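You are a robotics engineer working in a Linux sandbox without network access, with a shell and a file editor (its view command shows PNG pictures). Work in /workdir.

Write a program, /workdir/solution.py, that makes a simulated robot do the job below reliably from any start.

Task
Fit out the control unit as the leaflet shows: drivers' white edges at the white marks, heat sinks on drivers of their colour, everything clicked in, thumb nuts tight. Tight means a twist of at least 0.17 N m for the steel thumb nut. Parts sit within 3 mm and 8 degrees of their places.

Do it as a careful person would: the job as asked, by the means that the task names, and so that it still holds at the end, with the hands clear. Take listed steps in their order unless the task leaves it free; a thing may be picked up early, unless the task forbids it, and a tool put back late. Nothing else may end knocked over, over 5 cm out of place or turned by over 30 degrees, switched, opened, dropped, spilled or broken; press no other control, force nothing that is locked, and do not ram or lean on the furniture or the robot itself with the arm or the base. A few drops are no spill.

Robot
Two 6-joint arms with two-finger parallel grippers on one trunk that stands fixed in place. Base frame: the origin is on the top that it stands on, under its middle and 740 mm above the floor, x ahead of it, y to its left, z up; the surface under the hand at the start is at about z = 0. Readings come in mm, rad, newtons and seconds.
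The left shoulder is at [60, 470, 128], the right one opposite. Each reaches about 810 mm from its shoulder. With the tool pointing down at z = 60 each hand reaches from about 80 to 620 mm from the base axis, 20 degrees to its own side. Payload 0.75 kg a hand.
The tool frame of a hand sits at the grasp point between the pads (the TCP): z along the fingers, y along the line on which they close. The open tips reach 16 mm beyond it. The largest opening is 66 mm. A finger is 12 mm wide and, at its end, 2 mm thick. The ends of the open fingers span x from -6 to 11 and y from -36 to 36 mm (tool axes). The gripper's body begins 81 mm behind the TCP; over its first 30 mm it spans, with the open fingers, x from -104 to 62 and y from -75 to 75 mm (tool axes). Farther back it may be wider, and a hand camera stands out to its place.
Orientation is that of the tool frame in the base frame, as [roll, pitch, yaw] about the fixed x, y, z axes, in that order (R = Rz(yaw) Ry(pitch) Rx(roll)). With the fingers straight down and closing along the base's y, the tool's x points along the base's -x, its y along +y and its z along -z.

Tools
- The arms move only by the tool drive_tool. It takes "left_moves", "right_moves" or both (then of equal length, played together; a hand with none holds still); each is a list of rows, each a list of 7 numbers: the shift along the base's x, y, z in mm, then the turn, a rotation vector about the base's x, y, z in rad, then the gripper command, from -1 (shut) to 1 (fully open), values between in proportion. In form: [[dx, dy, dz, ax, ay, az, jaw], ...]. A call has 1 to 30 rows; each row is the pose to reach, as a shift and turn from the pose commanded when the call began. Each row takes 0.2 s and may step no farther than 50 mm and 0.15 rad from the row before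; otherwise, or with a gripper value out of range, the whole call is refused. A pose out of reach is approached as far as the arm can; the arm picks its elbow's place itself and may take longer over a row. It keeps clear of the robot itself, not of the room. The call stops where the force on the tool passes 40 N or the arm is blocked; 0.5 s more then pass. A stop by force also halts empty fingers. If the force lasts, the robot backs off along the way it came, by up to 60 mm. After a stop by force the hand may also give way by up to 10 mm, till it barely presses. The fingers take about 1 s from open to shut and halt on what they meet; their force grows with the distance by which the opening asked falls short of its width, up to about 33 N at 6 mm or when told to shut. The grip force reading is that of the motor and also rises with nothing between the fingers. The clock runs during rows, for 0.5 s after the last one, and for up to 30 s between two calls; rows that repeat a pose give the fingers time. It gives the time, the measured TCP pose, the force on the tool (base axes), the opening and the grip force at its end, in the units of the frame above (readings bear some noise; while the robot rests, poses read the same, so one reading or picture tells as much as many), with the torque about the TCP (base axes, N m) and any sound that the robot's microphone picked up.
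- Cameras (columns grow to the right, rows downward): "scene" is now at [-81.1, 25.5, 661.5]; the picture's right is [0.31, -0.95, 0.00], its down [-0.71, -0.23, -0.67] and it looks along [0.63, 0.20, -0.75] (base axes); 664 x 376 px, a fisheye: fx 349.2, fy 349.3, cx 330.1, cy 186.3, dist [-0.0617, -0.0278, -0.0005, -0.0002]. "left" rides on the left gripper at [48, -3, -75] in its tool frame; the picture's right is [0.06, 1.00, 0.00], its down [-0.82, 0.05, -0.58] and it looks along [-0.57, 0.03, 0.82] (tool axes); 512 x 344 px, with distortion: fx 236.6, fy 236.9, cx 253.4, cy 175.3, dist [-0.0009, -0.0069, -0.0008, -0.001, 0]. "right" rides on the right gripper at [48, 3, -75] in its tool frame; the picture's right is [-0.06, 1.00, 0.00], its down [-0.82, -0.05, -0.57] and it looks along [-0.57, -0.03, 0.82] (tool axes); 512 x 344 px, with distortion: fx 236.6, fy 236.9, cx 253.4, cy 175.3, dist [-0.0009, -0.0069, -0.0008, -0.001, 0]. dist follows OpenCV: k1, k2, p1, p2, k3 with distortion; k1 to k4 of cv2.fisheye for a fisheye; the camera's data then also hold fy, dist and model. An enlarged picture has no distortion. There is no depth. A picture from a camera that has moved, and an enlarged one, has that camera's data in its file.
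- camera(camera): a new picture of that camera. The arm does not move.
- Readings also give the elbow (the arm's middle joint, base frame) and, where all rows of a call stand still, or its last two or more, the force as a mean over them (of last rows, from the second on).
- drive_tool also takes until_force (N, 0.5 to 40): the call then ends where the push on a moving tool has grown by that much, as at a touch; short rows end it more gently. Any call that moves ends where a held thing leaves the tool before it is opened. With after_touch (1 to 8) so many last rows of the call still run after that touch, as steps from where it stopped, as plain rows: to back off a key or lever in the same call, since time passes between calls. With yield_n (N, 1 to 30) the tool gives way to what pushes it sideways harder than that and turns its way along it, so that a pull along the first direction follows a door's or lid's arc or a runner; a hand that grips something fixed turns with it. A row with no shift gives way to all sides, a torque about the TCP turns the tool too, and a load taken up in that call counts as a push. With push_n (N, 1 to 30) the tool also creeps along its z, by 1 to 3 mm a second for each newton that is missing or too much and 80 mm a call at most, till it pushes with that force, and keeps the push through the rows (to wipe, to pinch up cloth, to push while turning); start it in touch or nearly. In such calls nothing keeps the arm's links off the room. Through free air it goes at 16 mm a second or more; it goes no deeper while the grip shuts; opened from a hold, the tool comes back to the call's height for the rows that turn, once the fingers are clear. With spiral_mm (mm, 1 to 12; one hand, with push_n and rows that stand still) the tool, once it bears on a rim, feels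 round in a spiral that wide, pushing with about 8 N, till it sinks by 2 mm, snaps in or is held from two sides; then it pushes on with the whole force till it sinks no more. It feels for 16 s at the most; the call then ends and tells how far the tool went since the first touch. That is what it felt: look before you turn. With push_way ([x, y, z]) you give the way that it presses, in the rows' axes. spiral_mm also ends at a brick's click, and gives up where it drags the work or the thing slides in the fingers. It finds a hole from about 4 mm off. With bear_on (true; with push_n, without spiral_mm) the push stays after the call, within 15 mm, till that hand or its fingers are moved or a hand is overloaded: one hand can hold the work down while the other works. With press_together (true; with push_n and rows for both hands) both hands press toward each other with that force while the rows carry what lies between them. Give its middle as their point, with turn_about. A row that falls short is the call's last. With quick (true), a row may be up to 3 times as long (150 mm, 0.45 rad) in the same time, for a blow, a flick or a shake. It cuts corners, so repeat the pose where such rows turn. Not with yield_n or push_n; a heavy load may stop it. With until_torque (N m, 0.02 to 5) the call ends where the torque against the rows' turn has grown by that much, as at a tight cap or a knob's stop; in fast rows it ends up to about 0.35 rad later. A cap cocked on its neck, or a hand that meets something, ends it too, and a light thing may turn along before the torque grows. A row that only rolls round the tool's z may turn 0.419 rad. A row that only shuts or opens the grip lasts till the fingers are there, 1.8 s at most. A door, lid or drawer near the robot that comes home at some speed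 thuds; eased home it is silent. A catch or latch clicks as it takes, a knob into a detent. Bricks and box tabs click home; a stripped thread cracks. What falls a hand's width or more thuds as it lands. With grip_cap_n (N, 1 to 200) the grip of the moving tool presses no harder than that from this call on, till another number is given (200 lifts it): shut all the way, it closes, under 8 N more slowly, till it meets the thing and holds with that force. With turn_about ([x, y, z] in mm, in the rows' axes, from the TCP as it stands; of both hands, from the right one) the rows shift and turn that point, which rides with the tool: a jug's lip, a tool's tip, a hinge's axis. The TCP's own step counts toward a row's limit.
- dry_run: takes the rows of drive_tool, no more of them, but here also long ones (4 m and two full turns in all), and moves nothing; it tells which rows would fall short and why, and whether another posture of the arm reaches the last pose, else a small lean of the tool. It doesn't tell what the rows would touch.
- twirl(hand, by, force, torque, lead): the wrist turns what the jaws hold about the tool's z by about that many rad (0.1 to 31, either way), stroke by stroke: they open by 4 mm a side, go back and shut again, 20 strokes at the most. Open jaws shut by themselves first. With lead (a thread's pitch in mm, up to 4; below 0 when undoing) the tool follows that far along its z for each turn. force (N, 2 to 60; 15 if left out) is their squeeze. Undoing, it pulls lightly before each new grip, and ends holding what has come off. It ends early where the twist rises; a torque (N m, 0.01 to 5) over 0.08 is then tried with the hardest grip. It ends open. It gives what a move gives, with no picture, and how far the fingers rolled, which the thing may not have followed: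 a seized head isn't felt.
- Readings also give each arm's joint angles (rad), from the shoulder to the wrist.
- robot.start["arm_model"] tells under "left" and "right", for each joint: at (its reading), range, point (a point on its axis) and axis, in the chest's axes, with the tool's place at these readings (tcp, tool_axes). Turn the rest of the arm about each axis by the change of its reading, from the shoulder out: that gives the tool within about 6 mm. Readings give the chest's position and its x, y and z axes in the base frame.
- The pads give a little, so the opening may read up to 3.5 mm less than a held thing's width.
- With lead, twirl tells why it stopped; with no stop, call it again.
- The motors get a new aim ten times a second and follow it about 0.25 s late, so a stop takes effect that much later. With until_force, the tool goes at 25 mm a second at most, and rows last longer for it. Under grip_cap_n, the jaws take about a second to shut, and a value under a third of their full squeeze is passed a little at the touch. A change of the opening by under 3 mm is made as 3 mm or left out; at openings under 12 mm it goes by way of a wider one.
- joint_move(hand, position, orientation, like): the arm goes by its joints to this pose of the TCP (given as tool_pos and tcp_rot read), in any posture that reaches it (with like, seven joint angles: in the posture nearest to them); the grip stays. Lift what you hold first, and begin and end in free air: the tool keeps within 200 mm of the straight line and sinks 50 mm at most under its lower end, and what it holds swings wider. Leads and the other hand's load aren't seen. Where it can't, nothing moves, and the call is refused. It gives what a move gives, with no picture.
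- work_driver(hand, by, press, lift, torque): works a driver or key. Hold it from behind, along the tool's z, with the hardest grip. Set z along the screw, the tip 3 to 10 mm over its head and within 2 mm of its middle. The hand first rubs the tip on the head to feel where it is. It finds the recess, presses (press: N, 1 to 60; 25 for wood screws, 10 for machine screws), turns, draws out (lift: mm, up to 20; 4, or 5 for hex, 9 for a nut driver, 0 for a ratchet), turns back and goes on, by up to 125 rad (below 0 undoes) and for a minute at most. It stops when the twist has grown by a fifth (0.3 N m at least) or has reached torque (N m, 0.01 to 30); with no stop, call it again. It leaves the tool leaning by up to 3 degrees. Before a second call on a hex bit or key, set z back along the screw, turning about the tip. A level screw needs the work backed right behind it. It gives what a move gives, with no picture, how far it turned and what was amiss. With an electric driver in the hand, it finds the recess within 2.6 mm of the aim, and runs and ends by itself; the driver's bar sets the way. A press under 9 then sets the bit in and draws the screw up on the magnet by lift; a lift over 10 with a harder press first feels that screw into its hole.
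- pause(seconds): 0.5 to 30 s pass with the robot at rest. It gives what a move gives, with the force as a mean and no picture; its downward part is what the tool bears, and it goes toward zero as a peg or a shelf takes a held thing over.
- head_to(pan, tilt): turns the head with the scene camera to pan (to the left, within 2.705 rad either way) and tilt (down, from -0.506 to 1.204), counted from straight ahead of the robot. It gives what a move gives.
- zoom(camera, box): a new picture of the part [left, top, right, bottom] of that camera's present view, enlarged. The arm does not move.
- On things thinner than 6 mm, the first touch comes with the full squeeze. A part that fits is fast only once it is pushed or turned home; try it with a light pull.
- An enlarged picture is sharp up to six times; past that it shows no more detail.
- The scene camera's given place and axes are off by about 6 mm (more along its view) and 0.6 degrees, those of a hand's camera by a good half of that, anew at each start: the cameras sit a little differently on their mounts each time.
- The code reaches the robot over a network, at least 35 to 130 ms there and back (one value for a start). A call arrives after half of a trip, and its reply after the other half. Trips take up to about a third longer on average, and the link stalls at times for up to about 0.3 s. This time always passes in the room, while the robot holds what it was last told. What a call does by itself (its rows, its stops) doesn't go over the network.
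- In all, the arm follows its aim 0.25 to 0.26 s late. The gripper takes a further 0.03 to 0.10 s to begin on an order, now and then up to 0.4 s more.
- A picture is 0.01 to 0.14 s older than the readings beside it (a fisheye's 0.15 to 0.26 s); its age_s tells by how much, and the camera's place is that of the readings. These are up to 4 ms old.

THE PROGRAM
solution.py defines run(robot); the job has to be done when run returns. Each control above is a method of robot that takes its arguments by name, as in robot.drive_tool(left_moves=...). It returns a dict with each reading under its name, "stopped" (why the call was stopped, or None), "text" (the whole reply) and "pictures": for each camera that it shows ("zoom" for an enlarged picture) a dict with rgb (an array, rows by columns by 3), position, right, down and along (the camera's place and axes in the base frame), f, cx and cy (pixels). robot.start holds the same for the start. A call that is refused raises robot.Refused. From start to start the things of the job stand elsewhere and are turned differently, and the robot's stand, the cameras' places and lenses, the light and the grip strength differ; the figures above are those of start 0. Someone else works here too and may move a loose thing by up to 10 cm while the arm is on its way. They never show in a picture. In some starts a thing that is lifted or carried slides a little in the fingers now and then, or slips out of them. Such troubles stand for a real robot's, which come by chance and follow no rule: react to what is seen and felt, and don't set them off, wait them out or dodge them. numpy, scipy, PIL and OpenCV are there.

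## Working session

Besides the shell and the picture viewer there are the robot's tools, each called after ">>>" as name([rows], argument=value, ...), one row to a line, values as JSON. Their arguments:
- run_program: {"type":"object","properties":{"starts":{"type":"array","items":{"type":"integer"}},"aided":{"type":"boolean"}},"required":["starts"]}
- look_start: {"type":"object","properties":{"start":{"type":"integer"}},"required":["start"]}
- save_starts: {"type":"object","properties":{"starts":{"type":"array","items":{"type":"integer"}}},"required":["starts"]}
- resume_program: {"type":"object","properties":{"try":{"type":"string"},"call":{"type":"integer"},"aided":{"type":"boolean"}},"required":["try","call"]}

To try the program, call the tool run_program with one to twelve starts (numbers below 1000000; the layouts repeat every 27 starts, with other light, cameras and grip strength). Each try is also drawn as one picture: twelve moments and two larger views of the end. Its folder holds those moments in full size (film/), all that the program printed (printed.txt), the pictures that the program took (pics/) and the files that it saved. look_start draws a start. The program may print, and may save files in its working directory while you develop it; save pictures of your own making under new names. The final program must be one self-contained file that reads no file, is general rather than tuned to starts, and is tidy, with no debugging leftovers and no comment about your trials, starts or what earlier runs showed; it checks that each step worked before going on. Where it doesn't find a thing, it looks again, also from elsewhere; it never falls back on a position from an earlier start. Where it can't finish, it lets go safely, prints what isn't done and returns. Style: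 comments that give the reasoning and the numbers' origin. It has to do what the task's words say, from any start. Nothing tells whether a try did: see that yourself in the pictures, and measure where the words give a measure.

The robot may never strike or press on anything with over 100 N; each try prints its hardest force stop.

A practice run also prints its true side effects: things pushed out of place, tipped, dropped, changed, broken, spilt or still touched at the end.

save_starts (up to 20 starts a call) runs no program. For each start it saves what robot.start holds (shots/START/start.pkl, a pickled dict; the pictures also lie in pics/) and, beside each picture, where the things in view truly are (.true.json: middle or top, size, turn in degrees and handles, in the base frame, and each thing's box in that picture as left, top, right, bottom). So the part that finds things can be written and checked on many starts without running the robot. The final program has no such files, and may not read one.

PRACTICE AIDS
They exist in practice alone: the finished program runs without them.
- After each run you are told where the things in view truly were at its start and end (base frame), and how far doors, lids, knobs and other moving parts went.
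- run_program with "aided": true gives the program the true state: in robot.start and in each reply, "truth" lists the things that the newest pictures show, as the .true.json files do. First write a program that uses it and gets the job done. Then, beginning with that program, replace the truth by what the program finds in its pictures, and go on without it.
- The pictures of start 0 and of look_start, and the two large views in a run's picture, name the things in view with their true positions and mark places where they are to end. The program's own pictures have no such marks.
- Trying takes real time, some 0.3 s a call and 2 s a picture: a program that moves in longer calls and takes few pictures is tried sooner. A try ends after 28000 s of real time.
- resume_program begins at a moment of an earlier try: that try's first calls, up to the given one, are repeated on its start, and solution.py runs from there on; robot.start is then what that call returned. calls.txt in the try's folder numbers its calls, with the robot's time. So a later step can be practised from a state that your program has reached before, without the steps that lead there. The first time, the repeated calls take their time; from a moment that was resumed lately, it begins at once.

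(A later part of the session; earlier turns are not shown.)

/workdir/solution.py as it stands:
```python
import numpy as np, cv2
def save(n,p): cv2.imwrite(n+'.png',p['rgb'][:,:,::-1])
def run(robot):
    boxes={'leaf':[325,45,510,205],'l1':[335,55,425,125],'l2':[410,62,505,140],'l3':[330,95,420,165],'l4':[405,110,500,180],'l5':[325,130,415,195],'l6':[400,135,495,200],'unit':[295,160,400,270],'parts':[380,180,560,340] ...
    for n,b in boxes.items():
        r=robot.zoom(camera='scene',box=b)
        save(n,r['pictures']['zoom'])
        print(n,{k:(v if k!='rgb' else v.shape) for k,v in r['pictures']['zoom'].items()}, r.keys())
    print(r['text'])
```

View /workdir/runs/002_start0/film.png

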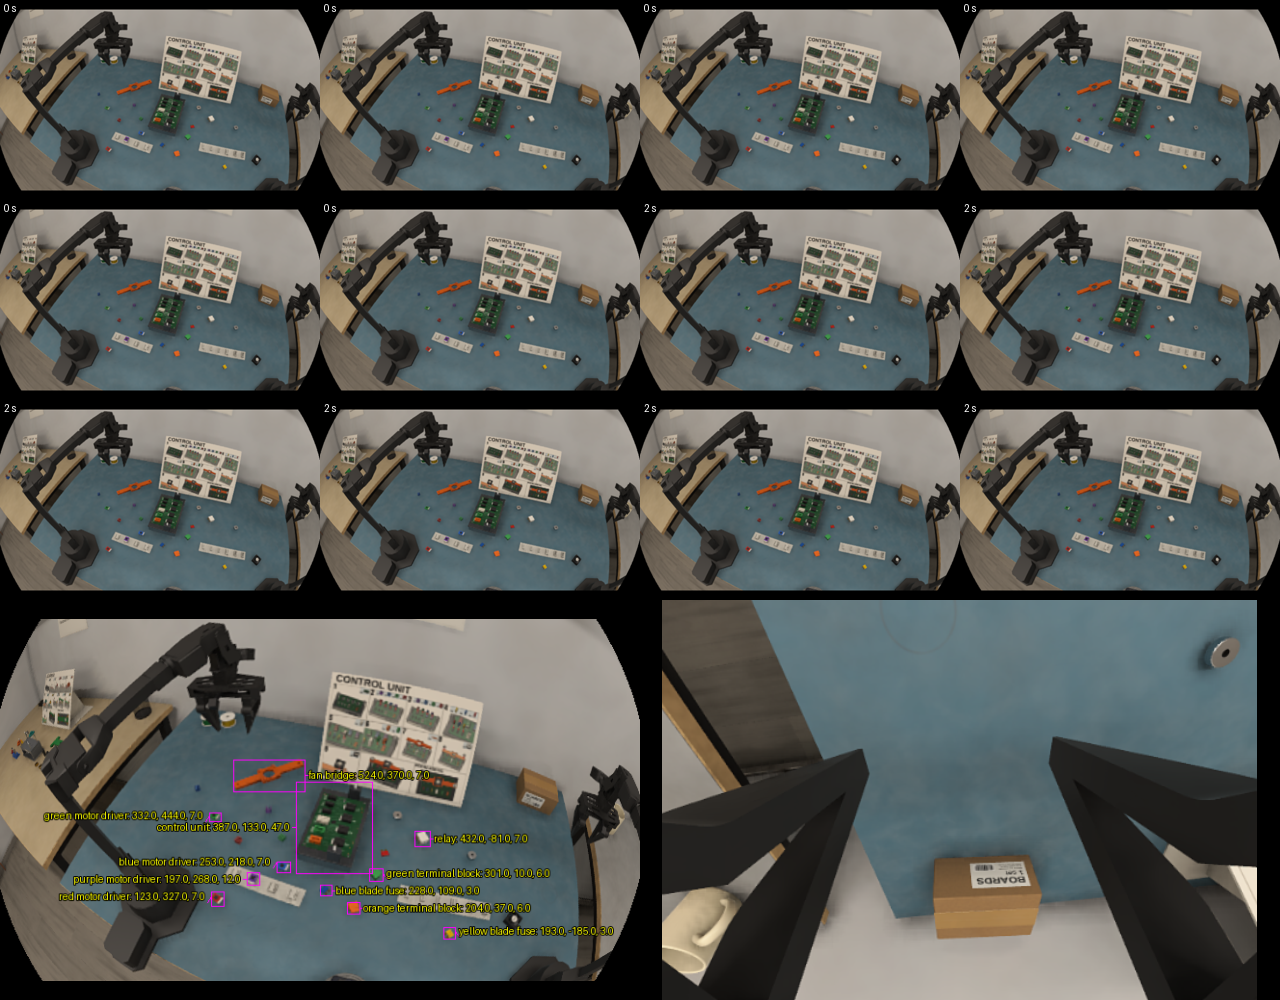

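View /workdir/runs/002_start0/l1.png

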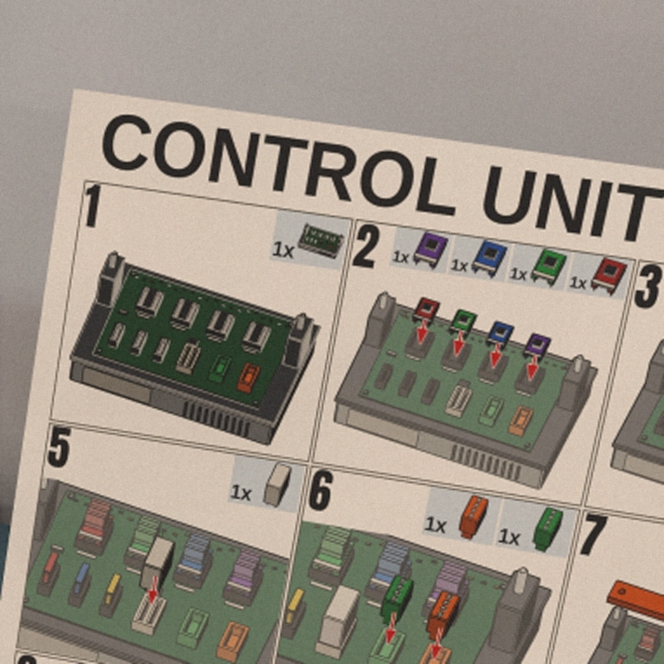

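View /workdir/runs/002_start0/l2.png

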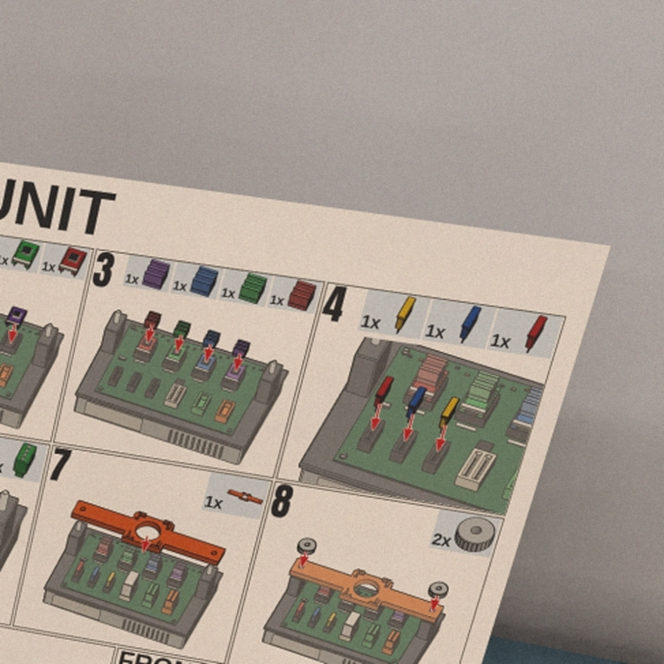

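View /workdir/runs/002_start0/l3.png

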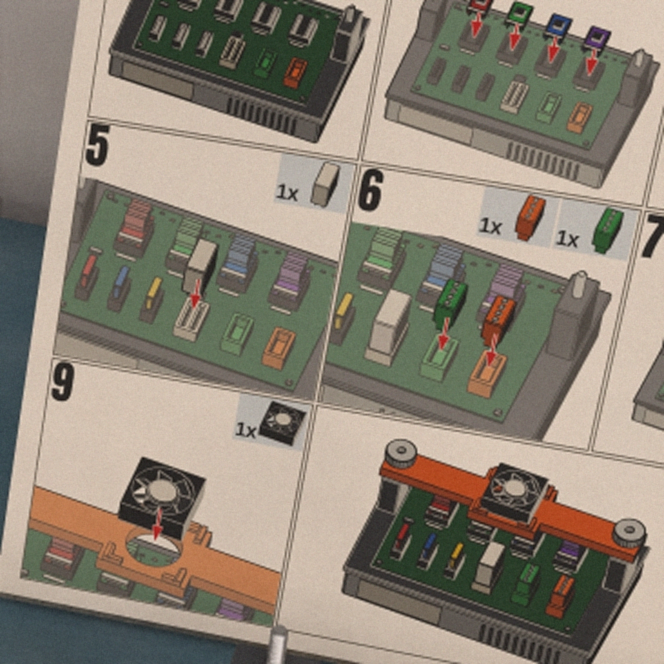

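View /workdir/runs/002_start0/l6.png

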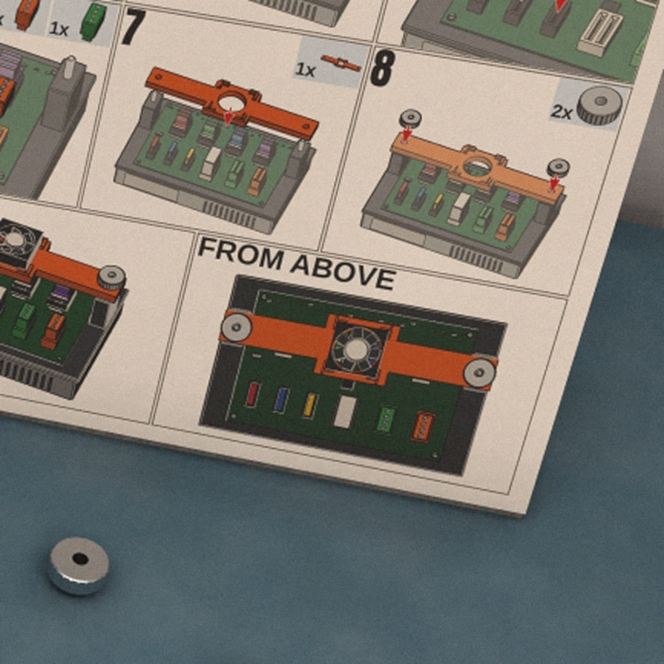

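View /workdir/runs/002_start0/parts.png

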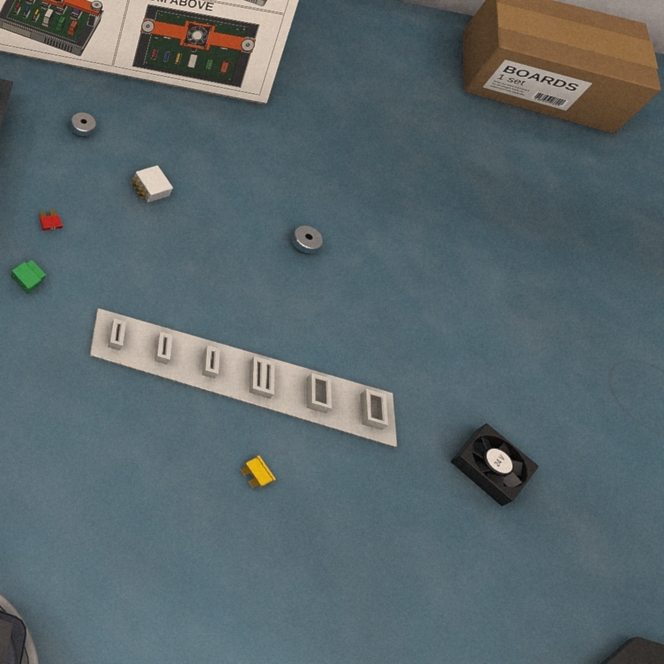

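View /workdir/runs/002_start0/partsl.png

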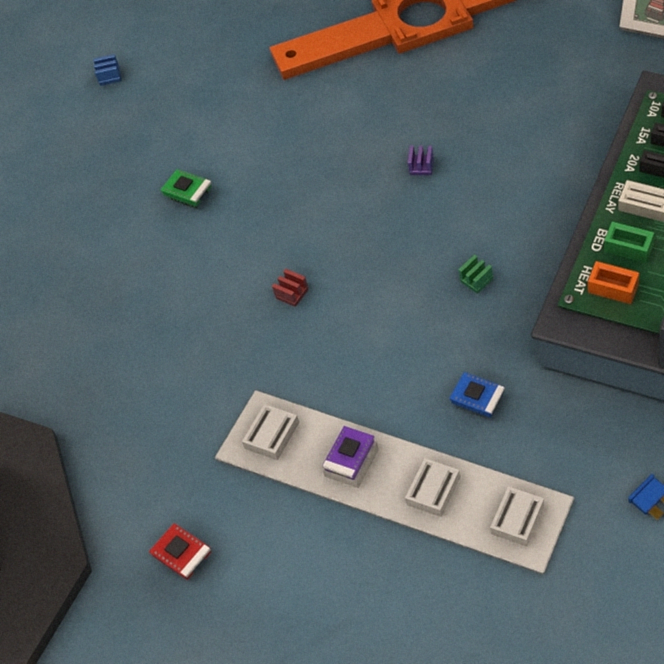

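```bash
mkdir -p /workdir/dev && cd /workdir && cat > dev/base0.py <<'E'
import numpy as np, cv2, pickle, time
from scipy.spatial.transform import Rotation as Rot
LOG=[]
def Rof(rpy): return Rot.from_euler('xyz',rpy).as_matrix()
def down(yaw,tilt=0.0):
    return Rot.from_euler('z',yaw).as_matrix()@np.diag([-1.,1,-1])@Rot.from_euler('y',tilt).as_matrix()
class A:
    def __init__(s,robot,side):
        s.r=robot; s.side=side; s.last=robot.start; s.jaw=1.0
        s.cp,s.cR=s.p.copy(),s.R.copy()
    @property
    def p(s): return np.array(s.last[s.side+'_tool_pos'])
    @property
    def R(s): return Rof(s.last[s.side+'_tcp_rot'])
    def rel(s,d,w=(0,0,0),jaw=None,step=40,hold=0,**kw):
        d=np.array(d,float); w=np.array(w,float)
        if jaw is not None: s.jaw=jaw
        n=max(1,int(np.ceil(max(np.linalg.norm(d)/step,np.linalg.norm(w)/0.14))))
        rows=[[*(d*k/n),*(w*k/n),s.jaw] for k in range(1,n+1)]
        rows+=[rows[-1]]*hold
        s.last=s.r.drive_tool(**{s.side+'_moves':[[float(x) for x in r] for r in rows]},**kw)
        s.cp=s.cp+d; s.cR=Rot.from_rotvec(w).as_matrix()@s.cR
        return s.last
    def cmd(s,p,R,**kw):
        return s.rel(np.array(p)-s.cp,Rot.from_matrix(R@s.cR.T).as_rotvec(),**kw)
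    def go(s,p,R,it=2,**kw):
        s.cmd(p,R,**kw)
        for i in range(it):
            s.rel(np.array(p)-s.p,Rot.from_matrix(R@s.R.T).as_rotvec())
    def err(s):
        return np.round(s.p-s.cp,1),np.round(np.degrees(Rot.from_matrix(s.R@s.cR.T).as_rotvec()),2)
    def shot(s,name,box=None,cam=None):
        cam=cam or s.side
        r=s.r.camera(camera=cam) if box is None else s.r.zoom(camera=cam,box=box)
        p=r['pictures'][cam if box is None else 'zoom']
        d={k:v for k,v in p.items()}
        d.update(name=name,side=s.side,cam=cam,tp=s.p,tR=s.R,q=s.last[s.side+'_joint angles'],w=s.last[s.side+'_gripper_width'],truth=r.get('truth'))
        LOG.append(d); cv2.imwrite(name+'.png',p['rgb'][:,:,::-1])
        return d
def dump(robot): pickle.dump({'log':LOG,'start':{k:v for k,v in robot.start.items()}},open('log.pkl','wb'))
E
cat dev/base0.py > solution.py; cat >> solution.py <<'E'
def run(robot):
    L=A(robot,'left')
    print(robot.start['truth'])
    t=time.time()
    r=L.cmd([340,150,180],down(0)); print(time.time()-t); print(r['text']); print(r.keys(), r['pictures'].keys())
    print(L.err())
    for i in range(3):
        r=robot.pause(seconds=0.5); L.last=r; print(L.err(), r['left_force'])
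    t=time.time(); L.shot('a'); print('cam',time.time()-t)
    t=time.time(); d=L.shot('az',[156,30,356,200]); print('zoom',time.time()-t,{k:v for k,v in d.items() if k not in('rgb',)},d['rgb'].shape)
    L.shot('sc',[250,60,420,230],'scene')
    for ax in range(3):
        for sg in (1,-1):
            for k in range(10):
                d=np.zeros(3); d[ax]=sg*1.0
                p0=L.p; r=L.rel(d); print(ax,sg,np.round(L.p-p0,1),L.err(),r['left_force'],r['left_joint angles'])
    dump(robot)
E
```

```text
(no output)
```

>>> run_program(starts=[0], aided=true)

```text
start 0: the program ran to its end; ended at 56 s after 67 calls; force stops 0; side effects: none; picture: runs/003_start0/film.png
truly, at the start (base frame, mm): control unit middle [387.0, 133.0, 47.0], turned -180.0 degrees; fan bridge middle [524.0, 370.0, 7.0], turned 135.0 degrees; red motor driver middle [123.0, 327.0, 7.0], turned -14.0 degrees; green motor driver middle [332.0, 444.0, 7.0], turned -4.0 degrees; blue motor driver middle [253.0, 218.0, 7.0], turned -4.0 degrees; purple motor driver middle [197.0, 268.0, 12.0], turned -91.0 degrees; green heat sink middle [329.0, 250.0, 7.0], turned -21.0 degrees; blue heat sink middle [406.0, 548.0, 7.0], turned 127.0 degrees; purple heat sink middle [400.0, 316.0, 7.0], turned 18.0 degrees; red blade fuse middle [366.0, 3.0, 3.0], turned 27.0 degrees; blue blade fuse middle [228.0, 109.0, 3.0], turned -115.0 degrees; yellow blade fuse middle [193.0, -185.0, 3.0], turned 131.0 degrees; relay middle [432.0, -81.0, 7.0], turned 127.0 degrees; green terminal block middle [301.0, 10.0, 6.0], turned -36.0 degrees; orange terminal block middle [204.0, 37.0, 6.0], turned -145.0 degrees; steel thumb nut middle [484.0, -8.0, 7.0], turned 156.0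 degrees
truly, at the end (base frame, mm): control unit middle [387.0, 133.0, 47.0], turned -180.0 degrees; fan bridge middle [524.0, 370.0, 7.0], turned 135.0 degrees; red motor driver middle [123.0, 327.0, 7.0], turned -14.0 degrees; green motor driver middle [332.0, 444.0, 7.0], turned -4.0 degrees; blue motor driver middle [253.0, 218.0, 7.0], turned -4.0 degrees; purple motor driver middle [197.0, 268.0, 12.0], turned -91.0 degrees; red heat sink middle [286.0, 350.0, 7.0], turned -97.0 degrees; green heat sink middle [329.0, 250.0, 7.0], turned -21.0 degrees; purple heat sink middle [400.0, 316.0, 7.0], turned 18.0 degrees; red blade fuse middle [366.0, 3.0, 3.0], turned 27.0 degrees; blue blade fuse middle [228.0, 109.0, 3.0], turned -115.0 degrees; yellow blade fuse middle [193.0, -185.0, 3.0], turned 131.0 degrees; relay middle [432.0, -81.0, 7.0], turned 127.0 degrees; green terminal block middle [301.0, 10.0, 6.0], turned -36.0 degrees; orange terminal block middle [204.0, 37.0, 6.0], turned -145.0 degrees; steel thumb nut middle [484.0, -8.0, 7.0], turned 156.0 degrees
.009, 1.487, 0.855]
2 1 [-0.2  0.1  0.4] (array([-2.1,  2.2, -4.4]), array([ 0.84, -0.  , -0.09])) [-4.8, 6.6, -3.4] [0.855, 0.227, 0.0, 1.436, -0.009, 1.491, 0.855]
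2 1 [ 0.2 -0.1  0.2] (array([-1.9,  2.1, -5.2]), array([ 0.84, -0.  , -0.09])) [-3.8, 5.0, -3.3] [0.857, 0.227, 0.0, 1.435, -0.009, 1.491, 0.855]
2 1 [-0.2  0.3  0.8] (array([-2.1,  2.4, -5.4]), array([ 0.84, -0.  , -0.09])) [-3.3, 5.1, -3.9] [0.857, 0.227, 0.0, 1.431, -0.009, 1.494, 0.855]
2 1 [ 0.  -0.2  0.6] (array([-2.1,  2.2, -5.8]), array([ 0.89,  0.11, -0.09])) [-4.4, 4.7, -3.5] [0.857, 0.227, 0.0, 1.429, -0.009, 1.497, 0.855]
2 1 [ 0.5 -0.7  3.2] (array([-1.6,  1.5, -3.6]), array([ 0.72, -0.12, -0.09])) [-4.5, 5.5, -3.6] [0.857, 0.227, 0.0, 1.419, -0.009, 1.504, 0.855]
2 1 [ 0.1 -0.1  0.2] (array([-1.5,  1.4, -4.4]), array([ 0.72, -0.12, -0.09])) [-2.5, 2.1, -2.3] [0.857, 0.227, 0.0, 1.417, -0.009, 1.504, 0.855]
2 1 [-0.4  0.4  0.1] (array([-1.9,  1.8, -5.3]), array([ 0.84, -0.  , -0.09])) [-3.2, 4.5, -2.8] [0.857, 0.227, 0.0, 1.417, -0.009, 1.508, 0.855]
2 -1 [ 0.1 -0.1  0.2] (array([-1.8,  1.7, -4.1]), array([ 0.84, -0.  , -0.09])) [-5.0, 4.3, -3.3] [0.857, 0.227, 0.0, 1.417, -0.009, 1.508, 0.855]
2 -1 [0.1 0.  0.4] (array([-1.7,  1.7, -2.7]), array([ 0.84, -0.  , -0.09])) [-2.4, 3.2, -1.4] [0.857, 0.227, 0.0, 1.415, -0.009, 1.508, 0.855]
2 -1 [ 0.1 -0.1  0. ] (array([-1.6,  1.6, -1.7]), array([ 0.72, -0.12, -0.09])) [-0.4, 0.9, 0.8] [0.857, 0.227, 0.0, 1.415, -0.009, 1.508, 0.855]
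2 -1 [ 0.4 -0.7 -0.1] (array([-1.2,  0.9, -0.8]), array([ 0.61, -0.23, -0.09])) [0.4, 0.4, 0.4] [0.857, 0.227, 0.0, 1.415, -0.009, 1.504, 0.855]
2 -1 [ 0.6 -0.4 -0.1] (array([-0.6,  0.5,  0.1]), array([ 0.49, -0.29, -0.09])) [1.5, -1.7, 2.3] [0.857, 0.227, 0.0, 1.415, -0.009, 1.501, 0.855]
2 -1 [ 0.1 -0.2 -0.8] (array([-0.5,  0.3,  0.3]), array([ 0.38, -0.4 , -0.09])) [2.5, -3.4, 3.3] [0.857, 0.229, 0.0, 1.419, -0.009, 1.496, 0.855]
2 -1 [-0.1 -0.1 -0.9] (array([-0.6,  0.2,  0.4]), array([ 0.38, -0.4 , -0.09])) [2.6, -2.6, 4.0] [0.857, 0.229, 0.0, 1.422, -0.009, 1.494, 0.855]
2 -1 [-0.2  0.3 -1. ] (array([-0.8,  0.5,  0.4]), array([ 0.38, -0.29, -0.09])) [2.4, -2.1, 3.2] [0.857, 0.229, 0.0, 1.426, -0.009, 1.491, 0.855]
2 -1 [ 0.   0.  -0.9] (array([-0.8,  0.5,  0.5]), array([ 0.38, -0.29, -0.09])) [1.7, -2.7, 4.1] [0.857, 0.229, 0.0, 1.428, -0.009, 1.487, 0.855]
2 -1 [ 0.   0.1 -0.9] (array([-0.8,  0.6,  0.6]), array([ 0.38, -0.29, -0.09])) [1.7, -2.8, 3.6] [0.857, 0.229, 0.0, 1.431, -0.009, 1.485, 0.855]
```

```bash
cd /workdir; d=$(ls -d runs/* | tail -1); echo $d; cut -c1-700 $d/printed.txt; ls $d/pics | wc -l
```

```text
runs/003_start0
[{'name': 'control unit', 'centre': [387.0, 133.0, 47.0], 'size': [210.0, 130.0, 94.0], 'yaw': -180.0, 'tilt': 0, 'foot_top_z': [0.0, 94.0]}, {'name': 'fan bridge', 'centre': [524.0, 370.0, 7.0], 'size': [212.0, 50.0, 13.0], 'yaw': 135.0, 'tilt': 0, 'foot_top_z': [0.0, 13.0]}, {'name': 'red motor driver', 'centre': [123.0, 327.0, 7.0], 'size': [18.0, 25.0, 13.0], 'yaw': -14.0, 'tilt': 0, 'foot_top_z': [0.0, 13.0]}, {'name': 'green motor driver', 'centre': [332.0, 444.0, 7.0], 'size': [18.0, 25.0, 13.0], 'yaw': -4.0, 'tilt': 0, 'foot_top_z': [0.0, 13.0]}, {'name': 'blue motor driver', 'centre': [253.0, 218.0, 7.0], 'size': [18.0, 25.0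, 13.0], 'yaw': -4.0, 'tilt': 0, 'foot_top_z': [0.0, 13.0]}
0.9991576671600342
t: 1.8
left_tool_pos: [336.5, 155.7, 180.4]
left_tcp_rot: [3.131, 0.0, -3.141]
left_force: [-5.4, 5.9, -2.0]
left_ft_torque: [0.11, 0.12, 0.01]
left_gripper_width: 66.0
left_gripper_force: 0.0
left_joint angles: [0.853, 0.213, 0.0, 1.454, -0.007, 1.484, 0.852]
left_elbow: [140.0, 377.7, 409.0]
right_tool_pos: [395.9, -470.4, 204.7]
right_tcp_rot: [-3.137, -0.009, -3.14]
right_force: [1.4, -0.5, 2.0]
right_ft_torque: [0.08, 0.17, 0.01]
right_gripper_width: 66.0
right_gripper_force: 0.1
right_joint angles: [0.002, -0.068, 0.0, 1.728, -0.005, 1.492, -0.002]
right_elbow: [99.2, -470.1, 431.1]
left joints allow a turn about the tool's z of: [3.84, -2.094]
chest position: [0.1, 0.0, 128.1]
chest axes: [[1.0, 0.0, 0.0], [0.0, 1.0, 0.0], [0.0, 0.0, 1.0]]
head pan, tilt: [0.312, 0.843]
dict_keys(['stopped', 'text', 't', 'left_tool_pos', 'left_tcp_rot', 'left_force', 'left_ft_torque', 'left_gripper_width', 'left_gripper_force', 'left_joint angles', 'left_elbow', 'right_tool_pos', 'right_tcp_rot', 'right_force', 'right_ft_torque', 'right_gripper_width', 'right_gripper_force', 'right_joint angles', 'right_elbow', "left joints allow a turn about the tool's z of", 'chest position', 'chest axes', 'head pan, tilt', 'truth', 'pictures']) dict_keys([])
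(array([-3.5,  5.7,  0.4]), array([0.61, 0.  , 0.03]))
(array([-3.4,  4.3, -0.3]), array([ 0.61, -0.12, -0.09])) [-4.8, 6.6, -1.8]
(array([-3.2,  4. , -0.3]), array([ 0.61, -0.12, -0.09])) [-4.0, 6.4, -2.4]
(array([-3. ,  3.8, -0.2]), array([ 0.49, -0.11, -0.09])) [-4.7, 5.5, -2.0]
cam 0.9256203174591064
zoom 0.5253653526306152 {'position': array([289.2, 150.2, 253.1]), 'right': array([-0.0575,  0.9984,  0.0092]), 'down': array([0.8159, 0.0418, 0.5767]), 'along': array([ 0.5753,  0.0406, -0.8169]), 'f': 480.5, 'cx': 250.1, 'cy': 295.3, 'age_s': 0.033, 'name': 'az', 'side': 'left', 'cam': 'left', 'tp': array([337. , 153.8, 179.8]), 'tR': array([[-0.99999673,  0.00157541,  0.00201361],
       [ 0.00159265,  0.99996184,  0.00858935],
       [-0.002     ,  0.00859253, -0.99996108]]), 'q': [0.855, 0.218, 0.0, 1.449, -0.007, 1.482, 0.853], 'w': 66.0, 'truth': [{'name': 'control unit', 'centre': [387.0, 133.0, 47.0], 'size': [210.0, 130.0, 94.0], 'yaw': -180.0, 'tilt': 0, 'foot_top_z': [0.0, 94.0]}, {'name': 'fan bridge', 'centre': [524.0, 370.0, 7.0], 'size': [212.0, 50.0, 13.0], 'yaw': 135.0, 'tilt': 0, 'foot_top_z': [0.0, 13.0]}, {'name': 'red motor driver', 'centre': [123.0, 327.0, 7.0], 'size': [18.0, 25.0, 13.0], 'yaw': -14.0, 'tilt': 0, 'foot_top_z': [0.0, 13.0]}, {'name': 'green motor driver', 'centre': [332.0, 444.0, 7.0], 'size': [18.0, 25.0, 13.0], 'yaw': -4.0, 'tilt': 0, 'foot_top_z': [0.0, 13.0]}, {'name': 'blue
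0 1 [ 0.7 -0.8 -0.3] (array([-3.3,  3. , -0.5]), array([ 0.49, -0.11, -0.09])) [-5.4, 6.7, -1.7] [0.855, 0.222, 0.0, 1.445, -0.007, 1.482, 0.853]
0 1 [ 1.2 -1.1  0.3] (array([-3.1,  1.9, -0.2]), array([ 0.38, -0.23, -0.09])) [-6.3, 6.7, -3.3] [0.855, 0.225, 0.0, 1.438, -0.007, 1.482, 0.853]
0 1 [ 0.4  0.2 -0.2] (array([-3.7,  2.1, -0.4]), array([ 0.38, -0.23,  0.03])) [-5.1, 5.1, -3.5] [0.853, 0.225, 0.0, 1.438, -0.007, 1.482, 0.853]
0 1 [ 0.9 -0.4 -0.2] (array([-3.8,  1.7, -0.6]), array([ 0.38, -0.23,  0.03])) [-6.1, 6.5, -2.7] [0.852, 0.229, 0.0, 1.435, -0.007, 1.482, 0.852]
0 1 [ 1.2 -0.5  0.2] (array([-3.6,  1.2, -0.4]), array([ 0.38, -0.34,  0.04])) [-6.4, 7.0, -3.7] [0.852, 0.232, 0.0, 1.429, -0.007, 1.484, 0.852]
0 1 [ 0.8  0.1 -0.2] (array([-3.8,  1.3, -0.6]), array([ 0.38, -0.34,  0.04])) [-6.3, 5.6, -2.3] [0.85, 0.232, 0.0, 1.428, -0.007, 1.484, 0.85]
0 1 [0.8 0.5 0.7] (array([-4. ,  1.8,  0.1]), array([ 0.32, -0.29,  0.03])) [-6.7, 7.1, -4.5] [0.848, 0.234, 0.0, 1.424, -0.007, 1.485, 0.848]
0 1 [ 1.3 -0.8 -0.5] (array([-3.7,  1. , -0.4]), array([ 0.32, -0.29,  0.03])) [-7.2, 5.6, -2.7] [0.846, 0.237, 0.0, 1.419, -0.007, 1.485, 0.846]
0 1 [1.1 0.3 0. ] (array([-3.6,  1.3, -0.4]), array([ 0.32, -0.29,  0.03])) [-7.3, 6.5, -3.4] [0.845, 0.239, 0.0, 1.417, -0.007, 1.485, 0.845]
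0 1 [ 1.   0.1 -0.1] (array([-3.6,  1.4, -0.5]), array([ 0.32, -0.29,  0.09])) [-6.1, 7.8, -3.7] [0.843, 0.241, 0.0, 1.415, -0.007, 1.485, 0.843]
0 -1 [ 0.2 -0.1  0.2] (array([-2.4,  1.3, -0.3]), array([ 0.32, -0.29,  0.09])) [-6.2, 6.4, -3.4] [0.843, 0.243, 0.0, 1.414, -0.007, 1.487, 0.843]
0 -1 [ 0.   0.  -0.1] (array([-1.4,  1.3, -0.4]), array([ 0.32, -0.29,  0.09])) [-1.1, 2.5, 0.1] [0.841, 0.243, 0.0, 1.414, -0.007, 1.485, 0.843]
0 -1 [-0.2 -0.2 -0.1] (array([-0.6,  1.1, -0.5]), array([ 0.32, -0.29,  0.03])) [0.9, 0.7, 1.7] [0.843, 0.243, 0.0, 1.415, -0.007, 1.485, 0.843]
0 -1 [-1.1 -0.5 -0.1] (array([-0.7,  0.6, -0.6]), array([ 0.38, -0.29, -0.03])) [2.6, -0.6, 2.4] [0.845, 0.243, 0.0, 1.415, -0.007, 1.485, 0.845]
0 -1 [-0.1  0.  -0.2] (array([ 0.2,  0.6, -0.8]), array([ 0.38, -0.29, -0.03])) [1.8, -1.8, 1.3] [0.846, 0.243, 0.0, 1.415, -0.007, 1.485, 0.845]
0 -1 [-0.9 -0.7 -0.3] (array([ 0.3, -0.1, -1.1]), array([ 0.38, -0.29, -0.03])) [2.8, -3.3, 2.9] [0.848, 0.243, 0.0, 1.417, -0.007, 1.485, 0.848]
0 -1 [-1.6  0.5 -1.6] (array([-0.3,  0.4, -2.7]), array([ 0.61, -0.11, -0.02])) [3.4, -3.6, 2.3] [0.85, 0.243, 0.0, 1.422, -0.009, 1.485, 0.85]
0 -1 [-0.8 -0.4 -0.3] (array([-0.1,  0. , -3. ]), array([ 0.66, -0.  , -0.02])) [3.0, -4.2, 2.3] [0.853, 0.243, 0.0, 1.422, -0.009, 1.485, 0.852]
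0 -1 [-1.  -0.5 -0.7] (array([-0.1, -0.5, -3.7]), array([ 0.78, -0.  , -0.09])) [3.7, -4.8, 3.5] [0.855, 0.243, 0.0, 1.426, -0.009, 1.485, 0.853]
0 -1 [-0.6  0.7 -1. ] (array([ 0.3,  0.2, -4.7]), array([ 0.89,  0.17, -0.09])) [4.9, -5.3, 2.8] [0.855, 0.243, 0.0, 1.429, -0.009, 1.485, 0.853]
1 1 [-0.6  0.4 -2. ] (array([-0.3, -0.4, -6.7]), array([ 1.12,  0.29, -0.09])) [4.4, -5.0, 3.0] [0.855, 0.241, 0.0, 1.436, -0.009, 1.482, 0.853]
1 1 [-0.3  0.2 -0.4] (array([-0.6, -1.2, -7.1]), array([ 1.12,  0.29, -0.09])) [5.5, -5.8, 2.9] [0.855, 0.241, 0.0, 1.438, -0.009, 1.482, 0.853]
1 1 [-0.4  0.7 -0.5] (array([-1. , -1.5, -7.6]), array([ 1.18,  0.4 , -0.1 ])) [6.4, -6.5, 2.7] [0.855, 0.241, 0.0, 1.44, -0.009, 1.482, 0.853]
1 1 [ 0.   0.8 -0.9] (array([-1. , -1.7, -8.5]), array([ 1.29,  0.52, -0.03])) [5.2, -8.1, 3.3] [0.853, 0.241, 0.0, 1.443, -0.009, 1.482, 0.853]
1 1 [ 0.   1.1 -0.8] (array([-1. , -1.6, -9.3]), array([ 1.35,  0.57, -0.03])) [6.1, -8.1, 2.0] [0.852, 0.241, 0.0, 1.447, -0.009, 1.48, 0.852]
1 1 [ 0.   1.  -1.6] (array([ -1. ,  -1.6, -10.9]), array([ 1.47,  0.69, -0.04])) [7.7, -9.2, 2.1] [0.85, 0.239, 0.0, 1.454, -0.009, 1.477, 0.85]
1 1 [0.2 1.2 0.5] (array([ -0.8,  -1.4, -10.4]), array([ 1.47,  0.69, -0.04])) [6.5, -7.6, 1.7] [0.85, 0.236, 0.0, 1.456, -0.009, 1.477, 0.85]
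1 1 [-0.9  1.  -0.7] (array([ -1.7,  -1.4, -11.1]), array([ 1.47,  0.69, -0.04])) [7.0, -7.6, 1.3] [0.848, 0.234, 0.0, 1.463, -0.009, 1.473, 0.848]
1 1 [0.6 1.1 0.2] (array([ -1.1,  -1.3, -10.9]), array([ 1.47,  0.69, -0.04])) [6.0, -7.6, 2.0] [0.846, 0.23, 0.0, 1.466, -0.009, 1.473, 0.846]
1 1 [0.2 1.1 0.3] (array([ -0.9,  -1.2, -10.6]), array([ 1.47,  0.69, -0.04])) [6.5, -8.1, 2.7] [0.845, 0.229, 0.0, 1.468, -0.009, 1.473, 0.845]
1 -1 [0.  0.1 0.1] (array([ -0.9,  -0.1, -10.5]), array([ 1.47,  0.69, -0.04])) [4.6, -4.0, -0.1] [0.843, 0.229, 0.0, 1.468, -0.009, 1.473, 0.845]
1 -1 [0.  0.  0.2] (array([ -0.9,   0.9, -10.3]), array([ 1.47,  0.69, -0.04])) [0.5, -1.5, -2.5] [0.843, 0.227, 0.0, 1.468, -0.009, 1.473, 0.845]
1 -1 [0.  0.  0.2] (array([ -0.9,   1.9, -10.1]), array([ 1.47,  0.63, -0.04])) [1.7, -1.1, -3.0] [0.843, 0.227, 0.0, 1.468, -0.009, 1.473, 0.845]
1 -1 [-0.7 -0.7  0.3] (array([-1.6,  2.2, -9.8]), array([1.41, 0.57, 0.02])) [-1.2, 1.6, -3.5] [0.846, 0.227, 0.0, 1.468, -0.009, 1.473, 0.846]
1 -1 [ 0.2 -0.6  0.9] (array([-1.4,  2.6, -8.9]), array([1.29, 0.52, 0.02])) [-1.8, 3.3, -3.7] [0.846, 0.227, 0.0, 1.466, -0.009, 1.473, 0.846]
1 -1 [-0.5 -1.6  1.1] (array([-1.9,  2. , -7.8]), array([1.18, 0.29, 0.02])) [-2.9, 3.8, -4.2] [0.85, 0.227, 0.0, 1.461, -0.009, 1.473, 0.85]
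1 -1 [ 0.3 -0.6  1.4] (array([-1.6,  2.4, -6.4]), array([1.07, 0.17, 0.02])) [-3.7, 4.3, -3.2] [0.85, 0.227, 0.0, 1.457, -0.009, 1.475, 0.85]
1 -1 [ 0.5 -0.3  0.8] (array([-1.1,  3.1, -5.6]), array([1.01, 0.17, 0.03])) [-3.3, 4.5, -4.6] [0.85, 0.227, 0.0, 1.454, -0.009, 1.477, 0.85]
1 -1 [-0.6 -1.9  1.8] (array([-1.7,  2.2, -3.8]), array([ 0.78, -0.  , -0.09])) [-3.9, 5.2, -2.6] [0.853, 0.227, 0.0, 1.449, -0.009, 1.478, 0.853]
1 -1 [ 0.1 -0.4  0.5] (array([-1.6,  2.8, -3.3]), array([ 0.72, -0.  , -0.09])) [-4.8, 5.5, -2.9] [0.855, 0.227, 0.0, 1.447, -0.009, 1.478, 0.853]
2 1 [ 0.1 -0.6  0.6] (array([-1.5,  2.2, -3.7]), array([ 0.72, -0.12, -0.09])) [-4.3, 5.9, -3.1] [0.855, 0.227, 0.0, 1.443, -0.009, 1.48, 0.853]
2 1 [-0.5  0.6  0.7] (array([-2. ,  2.8, -4. ]), array([ 0.78, -0.  , -0.09])) [-4.5, 5.0, -3.9] [0.855, 0.227, 0.0, 1.442, -0.009, 1.484, 0.853]
2 1 [ 0.1 -0.7  1.2] (array([-1.9,  2.1, -3.8]), array([ 0.66, -0.  , -0.09])) [-3.8, 5.8, -4.4] [0.855, 0.227, 0.0, 1.438, -0.009, 1.487, 0.855]
2 1 [-0.2  0.1  0.4] (array([-2.1,  2.2, -4.4]), array([ 0.84, -0.  , -0.09])) [-4.8, 6.6, -3.4] [0.855, 0.227, 0.0, 1.436, -0.009, 1.491, 0.855]
2 1 [ 0.2 -0.1  0.2] (array([-1.9,  2.1, -5.2]), array([ 0.84, -0.  , -0.09])) [-3.8, 5.0, -3.3] [0.857, 0.227, 0.0, 1.435, -0.009, 1.491, 0.855]
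2 1 [-0.2  0.3  0.8] (array([-2.1,  2.4, -5.4]), array([ 0.84, -0.  , -0.09])) [-3.3, 5.1, -3.9] [0.857, 0.227, 0.0, 1.431, -0.009, 1.494, 0.855]
2 1 [ 0.  -0.2  0.6] (array([-2.1,  2.2, -5.8]), array([ 0.89,  0.11, -0.09])) [-4.4, 4.7, -3.5] [0.857, 0.227, 0.0, 1.429, -0.009, 1.497, 0.855]
2 1 [ 0.5 -0.7  3.2] (array([-1.6,  1.5, -3.6]), array([ 0.72, -0.12, -0.09])) [-4.5, 5.5, -3.6] [0.857, 0.227, 0.0, 1.419, -0.009, 1.504, 0.855]
2 1 [ 0.1 -0.1  0.2] (array([-1.5,  1.4, -4.4]), array([ 0.72, -0.12, -0.09])) [-2.5, 2.1, -2.3] [0.857, 0.227, 0.0, 1.417, -0.009, 1.504, 0.855]
2 1 [-0.4  0.4  0.1] (array([-1.9,  1.8, -5.3]), array([ 0.84, -0.  , -0.09])) [-3.2, 4.5, -2.8] [0.857, 0.227, 0.0, 1.417, -0.009, 1.508, 0.855]
2 -1 [ 0.1 -0.1  0.2] (array([-1.8,  1.7, -4.1]), array([ 0.84, -0.  , -0.09])) [-5.0, 4.3, -3.3] [0.857, 0.227, 0.0, 1.417, -0.009, 1.508, 0.855]
2 -1 [0.1 0.  0.4] (array([-1.7,  1.7, -2.7]), array([ 0.84, -0.  , -0.09])) [-2.4, 3.2, -1.4] [0.857, 0.227, 0.0, 1.415, -0.009, 1.508, 0.855]
2 -1 [ 0.1 -0.1  0. ] (array([-1.6,  1.6, -1.7]), array([ 0.72, -0.12, -0.09])) [-0.4, 0.9, 0.8] [0.857, 0.227, 0.0, 1.415, -0.009, 1.508, 0.855]
2 -1 [ 0.4 -0.7 -0.1] (array([-1.2,  0.9, -0.8]), array([ 0.61, -0.23, -0.09])) [0.4, 0.4, 0.4] [0.857, 0.227, 0.0, 1.415, -0.009, 1.504, 0.855]
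2 -1 [ 0.6 -0.4 -0.1] (array([-0.6,  0.5,  0.1]), array([ 0.49, -0.29, -0.09])) [1.5, -1.7, 2.3] [0.857, 0.227, 0.0, 1.415, -0.009, 1.501, 0.855]
2 -1 [ 0.1 -0.2 -0.8] (array([-0.5,  0.3,  0.3]), array([ 0.38, -0.4 , -0.09])) [2.5, -3.4, 3.3] [0.857, 0.229, 0.0, 1.419, -0.009, 1.496, 0.855]
2 -1 [-0.1 -0.1 -0.9] (array([-0.6,  0.2,  0.4]), array([ 0.38, -0.4 , -0.09])) [2.6, -2.6, 4.0] [0.857, 0.229, 0.0, 1.422, -0.009, 1.494, 0.855]
2 -1 [-0.2  0.3 -1. ] (array([-0.8,  0.5,  0.4]), array([ 0.38, -0.29, -0.09])) [2.4, -2.1, 3.2] [0.857, 0.229, 0.0, 1.426, -0.009, 1.491, 0.855]
2 -1 [ 0.   0.  -0.9] (array([-0.8,  0.5,  0.5]), array([ 0.38, -0.29, -0.09])) [1.7, -2.7, 4.1] [0.857, 0.229, 0.0, 1.428, -0.009, 1.487, 0.855]
2 -1 [ 0.   0.1 -0.9] (array([-0.8,  0.6,  0.6]), array([ 0.38, -0.29, -0.09])) [1.7, -2.8, 3.6] [0.857, 0.229, 0.0, 1.431, -0.009, 1.485, 0.855]
12
```

View /workdir/runs/003_start0/a.png

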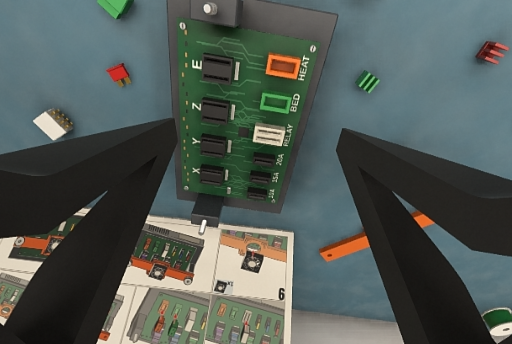

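View /workdir/runs/003_start0/sc.png

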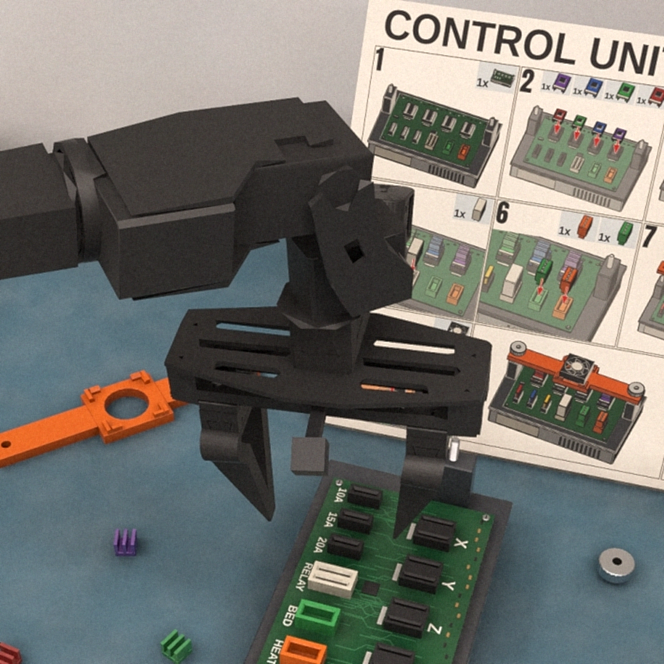

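```bash
cd /workdir; cat > dev/stats.py <<'E'
import json,numpy as np,pickle
allp={}
for s in range(20):
    th={}
    for c in ['scene','left','right']:
        d=json.load(open(f'shots/{s}/pics/000_{c}.true.json'))
        for t in d['things']:
            th[(t['name'],tuple(t['centre']))]=t
    st=pickle.load(open(f'shots/{s}/start.pkl','rb'))
    u=[t for t in th.values() if t['name']=='control unit'][0]
    c=np.array(u['centre'][:2])
    odd=[(t['name'][:14],t['tilt'],t['foot_top_z']) for t in th.values() if (t['foot_top_z'][0]>1 or t['tilt'] not in (0,90) or (t['tilt']==90)!=any(k in t['name'] for k in('fuse','relay','term')))]
    print(s,c,u['yaw'],'dL',int(np.hypot(*(c-[60,470]))),'dR',int(np.hypot(*(c-[60,-470]))),np.round(st['pictures']['scene']['position']),odd)
    for t in th.values(): allp.setdefault(t['name'].replace('red ','').replace('green ','').replace('blue ','').replace('purple ','').replace('yellow ','').replace('orange ',''),[]).append(t['centre'][:2]+t['size'])
for k,v in allp.items():
    v=np.array(v); dl=np.hypot(*(v[:,:2]-[60,470]).T); dr=np.hypot(*(v[:,:2]-[60,-470]).T)
    print(k,len(v),v[:,:2].min(0),v[:,:2].max(0),v[0,2:],'dL',int(dl.min()),int(dl.max()),'dR',int(dr.min()),int(dr.max()),'best',int(np.minimum(dl,dr).max()))
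E
python3 dev/stats.py
```

```text
0 [387. 133.] -180.0 dL 469 dR 685 [-81.  26. 662.] [('purple motor d', 0, [5.0, 19.0])]
1 [314.  46.] -174.0 dL 494 dR 575 [-89.  -1. 648.] [('relay', 57, [0.0, 30.0])]
2 [371. 148.] -14.0 dL 447 dR 691 [-85.  32. 661.] [('purple motor d', 14, [-1.0, 18.0])]
3 [419.  78.] 86.0 dL 531 dR 655 [-103.   30.  642.] [('red motor driv', 11, [-1.0, 17.0]), ('blue motor dri', 23, [-1.0, 18.0]), ('purple motor d', 0, [5.0, 19.0]), ('orange termina', 92, [0.0, 13.0])]
4 [359.  49.] -89.0 dL 516 dR 598 [-73.  24. 676.] [('red motor driv', 6, [3.0, 19.0]), ('red blade fuse', 87, [0.0, 9.0])]
5 [336.  94.] -91.0 dL 466 dR 627 [-84.  41. 669.] []
6 [284. 132.] 47.0 dL 405 dR 642 [-86.   6. 651.] [('red motor driv', 0, [5.0, 19.0]), ('blue motor dri', 14, [-1.0, 17.0]), ('purple motor d', 0, [5.0, 19.0])]
7 [357. 108.] -95.0 dL 468 dR 649 [-102.    1.  637.] [('red motor driv', 0, [5.0, 19.0]), ('blue motor dri', 14, [-1.0, 17.0])]
8 [269. 150.] -90.0 dL 382 dR 654 [-108.   27.  637.] [('blue motor dri', 17, [-1.0, 20.0]), ('purple motor d', 17, [-1.0, 20.0])]
9 [311.  29.] -98.0 dL 507 dR 558 [-103.  -12.  637.] [('purple motor d', 14, [-1.0, 17.0])]
10 [312. 113.] -90.0 dL 436 dR 635 [-110.   29.  637.] [('green motor dr', 12, [1.0, 20.0]), ('purple motor d', 14, [-1.0, 17.0]), ('yellow blade f', 90, [3.0, 8.0])]
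11 [321.  12.] -3.0 dL 527 dR 548 [-100.   -5.  638.] [('purple motor d', 0, [5.0, 19.0])]
12 [297. 146.] 176.0 dL 401 dR 660 [-104.   15.  637.] [('purple motor d', 0, [3.0, 16.0])]
13 [253.  44.] -172.0 dL 467 dR 549 [-102.   -2.  637.] []
14 [319. -50.] -90.0 dL 580 dR 493 [-80.  -5. 658.] [('purple motor d', 0, [5.0, 19.0])]
15 [326. 161.] -118.0 dL 407 dR 684 [-96.  14. 643.] [('purple motor d', 15, [-1.0, 20.0])]
16 [267.  -8.] 144.0 dL 520 dR 506 [-102.   -8.  637.] [('red motor driv', 0, [5.0, 19.0]), ('green motor dr', 14, [-1.0, 17.0]), ('purple motor d', 0, [5.0, 19.0])]
17 [297. -13.] -86.0 dL 538 dR 514 [-96.  11. 642.] [('blue motor dri', 14, [-1.0, 17.0]), ('purple motor d', 0, [3.0, 16.0])]
18 [290. 161.] -2.0 dL 385 dR 671 [-94.  32. 646.] [('red motor driv', 14, [-1.0, 17.0])]
19 [353. -72.] 30.0 dL 616 dR 494 [-103.  -12.  637.] [('red motor driv', 7, [3.0, 19.0])]
control unit 20 [253. -72.] [419. 161.] [210. 130.  94.] dL 382 616 dR 493 691 best 531
fan bridge 20 [114.  92.] [596. 511.] [212.  50.  13.] dL 311 588 dR 578 1093 best 588
motor driver 79 [ -6. -32.] [411. 569.] [18. 25. 13.] dL 120 514 dR 452 1047 best 504
heat sink 72 [189.  66.] [494. 548.] [14. 14. 13.] dL 162 563 dR 605 1075 best 563
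blade fuse 49 [  79. -486.] [495. 179.] [ 5. 19. 19.] dL 309 1019 dR 171 724 best 615
relay 20 [  58. -453.] [488. 170.] [14. 28. 30.] dL 312 1013 dR 177 646 best 588
terminal block 40 [  80. -529.] [452. 126.] [12. 22. 23.] dL 456 1039 dR 133 704 best 565
steel thumb nut 17 [ 268. -416.] [484.  -8.] [24. 24. 13.] dL 573 950 dR 283 627 best 627
square fan 2 [ 123. -225.] [407. -25.] [40. 40. 15.] dL 604 697 dR 252 564 best 564
driver rack 1 [260. 392.] [260. 392.] [190.  44.  11.] dL 214 214 dR 884 884 best 214
```

```bash
cd /workdir && cat > dev/kin0.py <<'E'
def pose(R=np.eye(3),p=(0,0,0)):
    T=np.eye(4); T[:3,:3]=R; T[:3,3]=p; return T
def rx(a): c,s=np.cos(a),np.sin(a); return np.array([[1,0,0],[0,c,-s],[0,s,c]])
def ry(a): c,s=np.cos(a),np.sin(a); return np.array([[c,0,s],[0,1,0],[-s,0,c]])
def rz(a): c,s=np.cos(a),np.sin(a); return np.array([[c,-s,0],[s,c,0],[0,0,1]])
SH={'left':np.array([60,470,128.1]),'right':np.array([60,-470,128.1])}
SG={'left':np.array([-1,1,1,-1,1,-1]),'right':np.ones(6)}
UP,FO,HA,BEND=305.94,300.,200.,0.1974
def q6(side,q7): return np.array(q7)[[0,1,3,4,5,6]]*SG[side]
def fk(side,q,full=False):
    R1=rz(q[0]); R2=R1@ry(q[1]+BEND); el=SH[side]+R2[:,2]*UP
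    R3=R1@ry(q[1]+q[2]); wr=el+R3[:,2]*FO
    R4=R3@rz(q[3]); R5=R4@ry(q[4]); R6=R5@rz(q[5]); p=wr+R6[:,2]*HA
    if full:
        ax=np.array([[0,0,1],R1[:,1],R1[:,1],R3[:,2],R4[:,1],R5[:,2]]); o=np.array([SH[side],SH[side],el,wr,wr,wr])
        return pose(R6,p),np.vstack([np.cross(ax,p-o).T,ax.T])
    return pose(R6,p)
def ik(side,T,near):
    w=T[:3,3]-T[:3,2]*HA-SH[side]; d=np.linalg.norm(w)
    if d>UP+FO-0.5: return None
    q1=np.arctan2(w[1],w[0]); e=np.arccos((d*d-UP*UP-FO*FO)/(2*UP*FO))
    q2=np.arctan2(np.hypot(w[0],w[1]),w[2])-np.arctan2(FO*np.sin(e),UP+FO*np.cos(e))-BEND; q3=e+BEND
    M=(rz(q1)@ry(q2+q3)).T@T[:3,:3]
    best=None
    for s in (1,-1):
        q=np.array([q1,q2,q3,np.arctan2(s*M[1,2],s*M[0,2]),s*np.arccos(np.clip(M[2,2],-1,1)),np.arctan2(s*M[2,1],-s*M[2,0])])
        if best is None or np.abs(q-near).sum()<np.abs(best-near).sum(): best=q
    return best
E
cat dev/base0.py dev/kin0.py > solution.py; cat >> solution.py <<'E'
def run(robot):
    rng=np.random.default_rng(0)
    rec=[]
    def log(a,tag):
        r=a.last; s=a.side
        rec.append(dict(tag=tag,side=s,t=r['t'],cp=a.cp.copy(),cR=a.cR.copy(),p=a.p,R=a.R,q=q6(s,r[s+'_joint angles']),F=np.r_[r[s+'_force'],r[s+'_ft_torque']]))
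    for side,P in (('left',[(250,300,120),(380,60,200)]),('right',[(300,-200,120)])):
        a=A(robot,side)
        for p in P:
            a.cmd(p,down(0)); log(a,'go')
            for k in range(3): a.last=robot.pause(seconds=1.0); log(a,'pause')
            qc=ik(side,pose(a.cR,a.cp),q6(side,a.last[side+'_joint angles']))
            # all joints step together, back and forth
            for sg,n in ((1,14),(-1,20),(1,12)):
                for k in range(n):
                    qc=qc+sg*0.003*np.array([1,1,-1,1,1,1])
                    T=fk(side,qc); a.cmd(T[:3,3],T[:3,:3]); log(a,'step')
                for k in range(3): a.last=robot.pause(seconds=2.0); log(a,'pause')
        a.cmd((300,450 if side=='left' else -450,250),down(0))
    pickle.dump(rec,open('rec.pkl','wb'))
E
```

```text
(no output)
```

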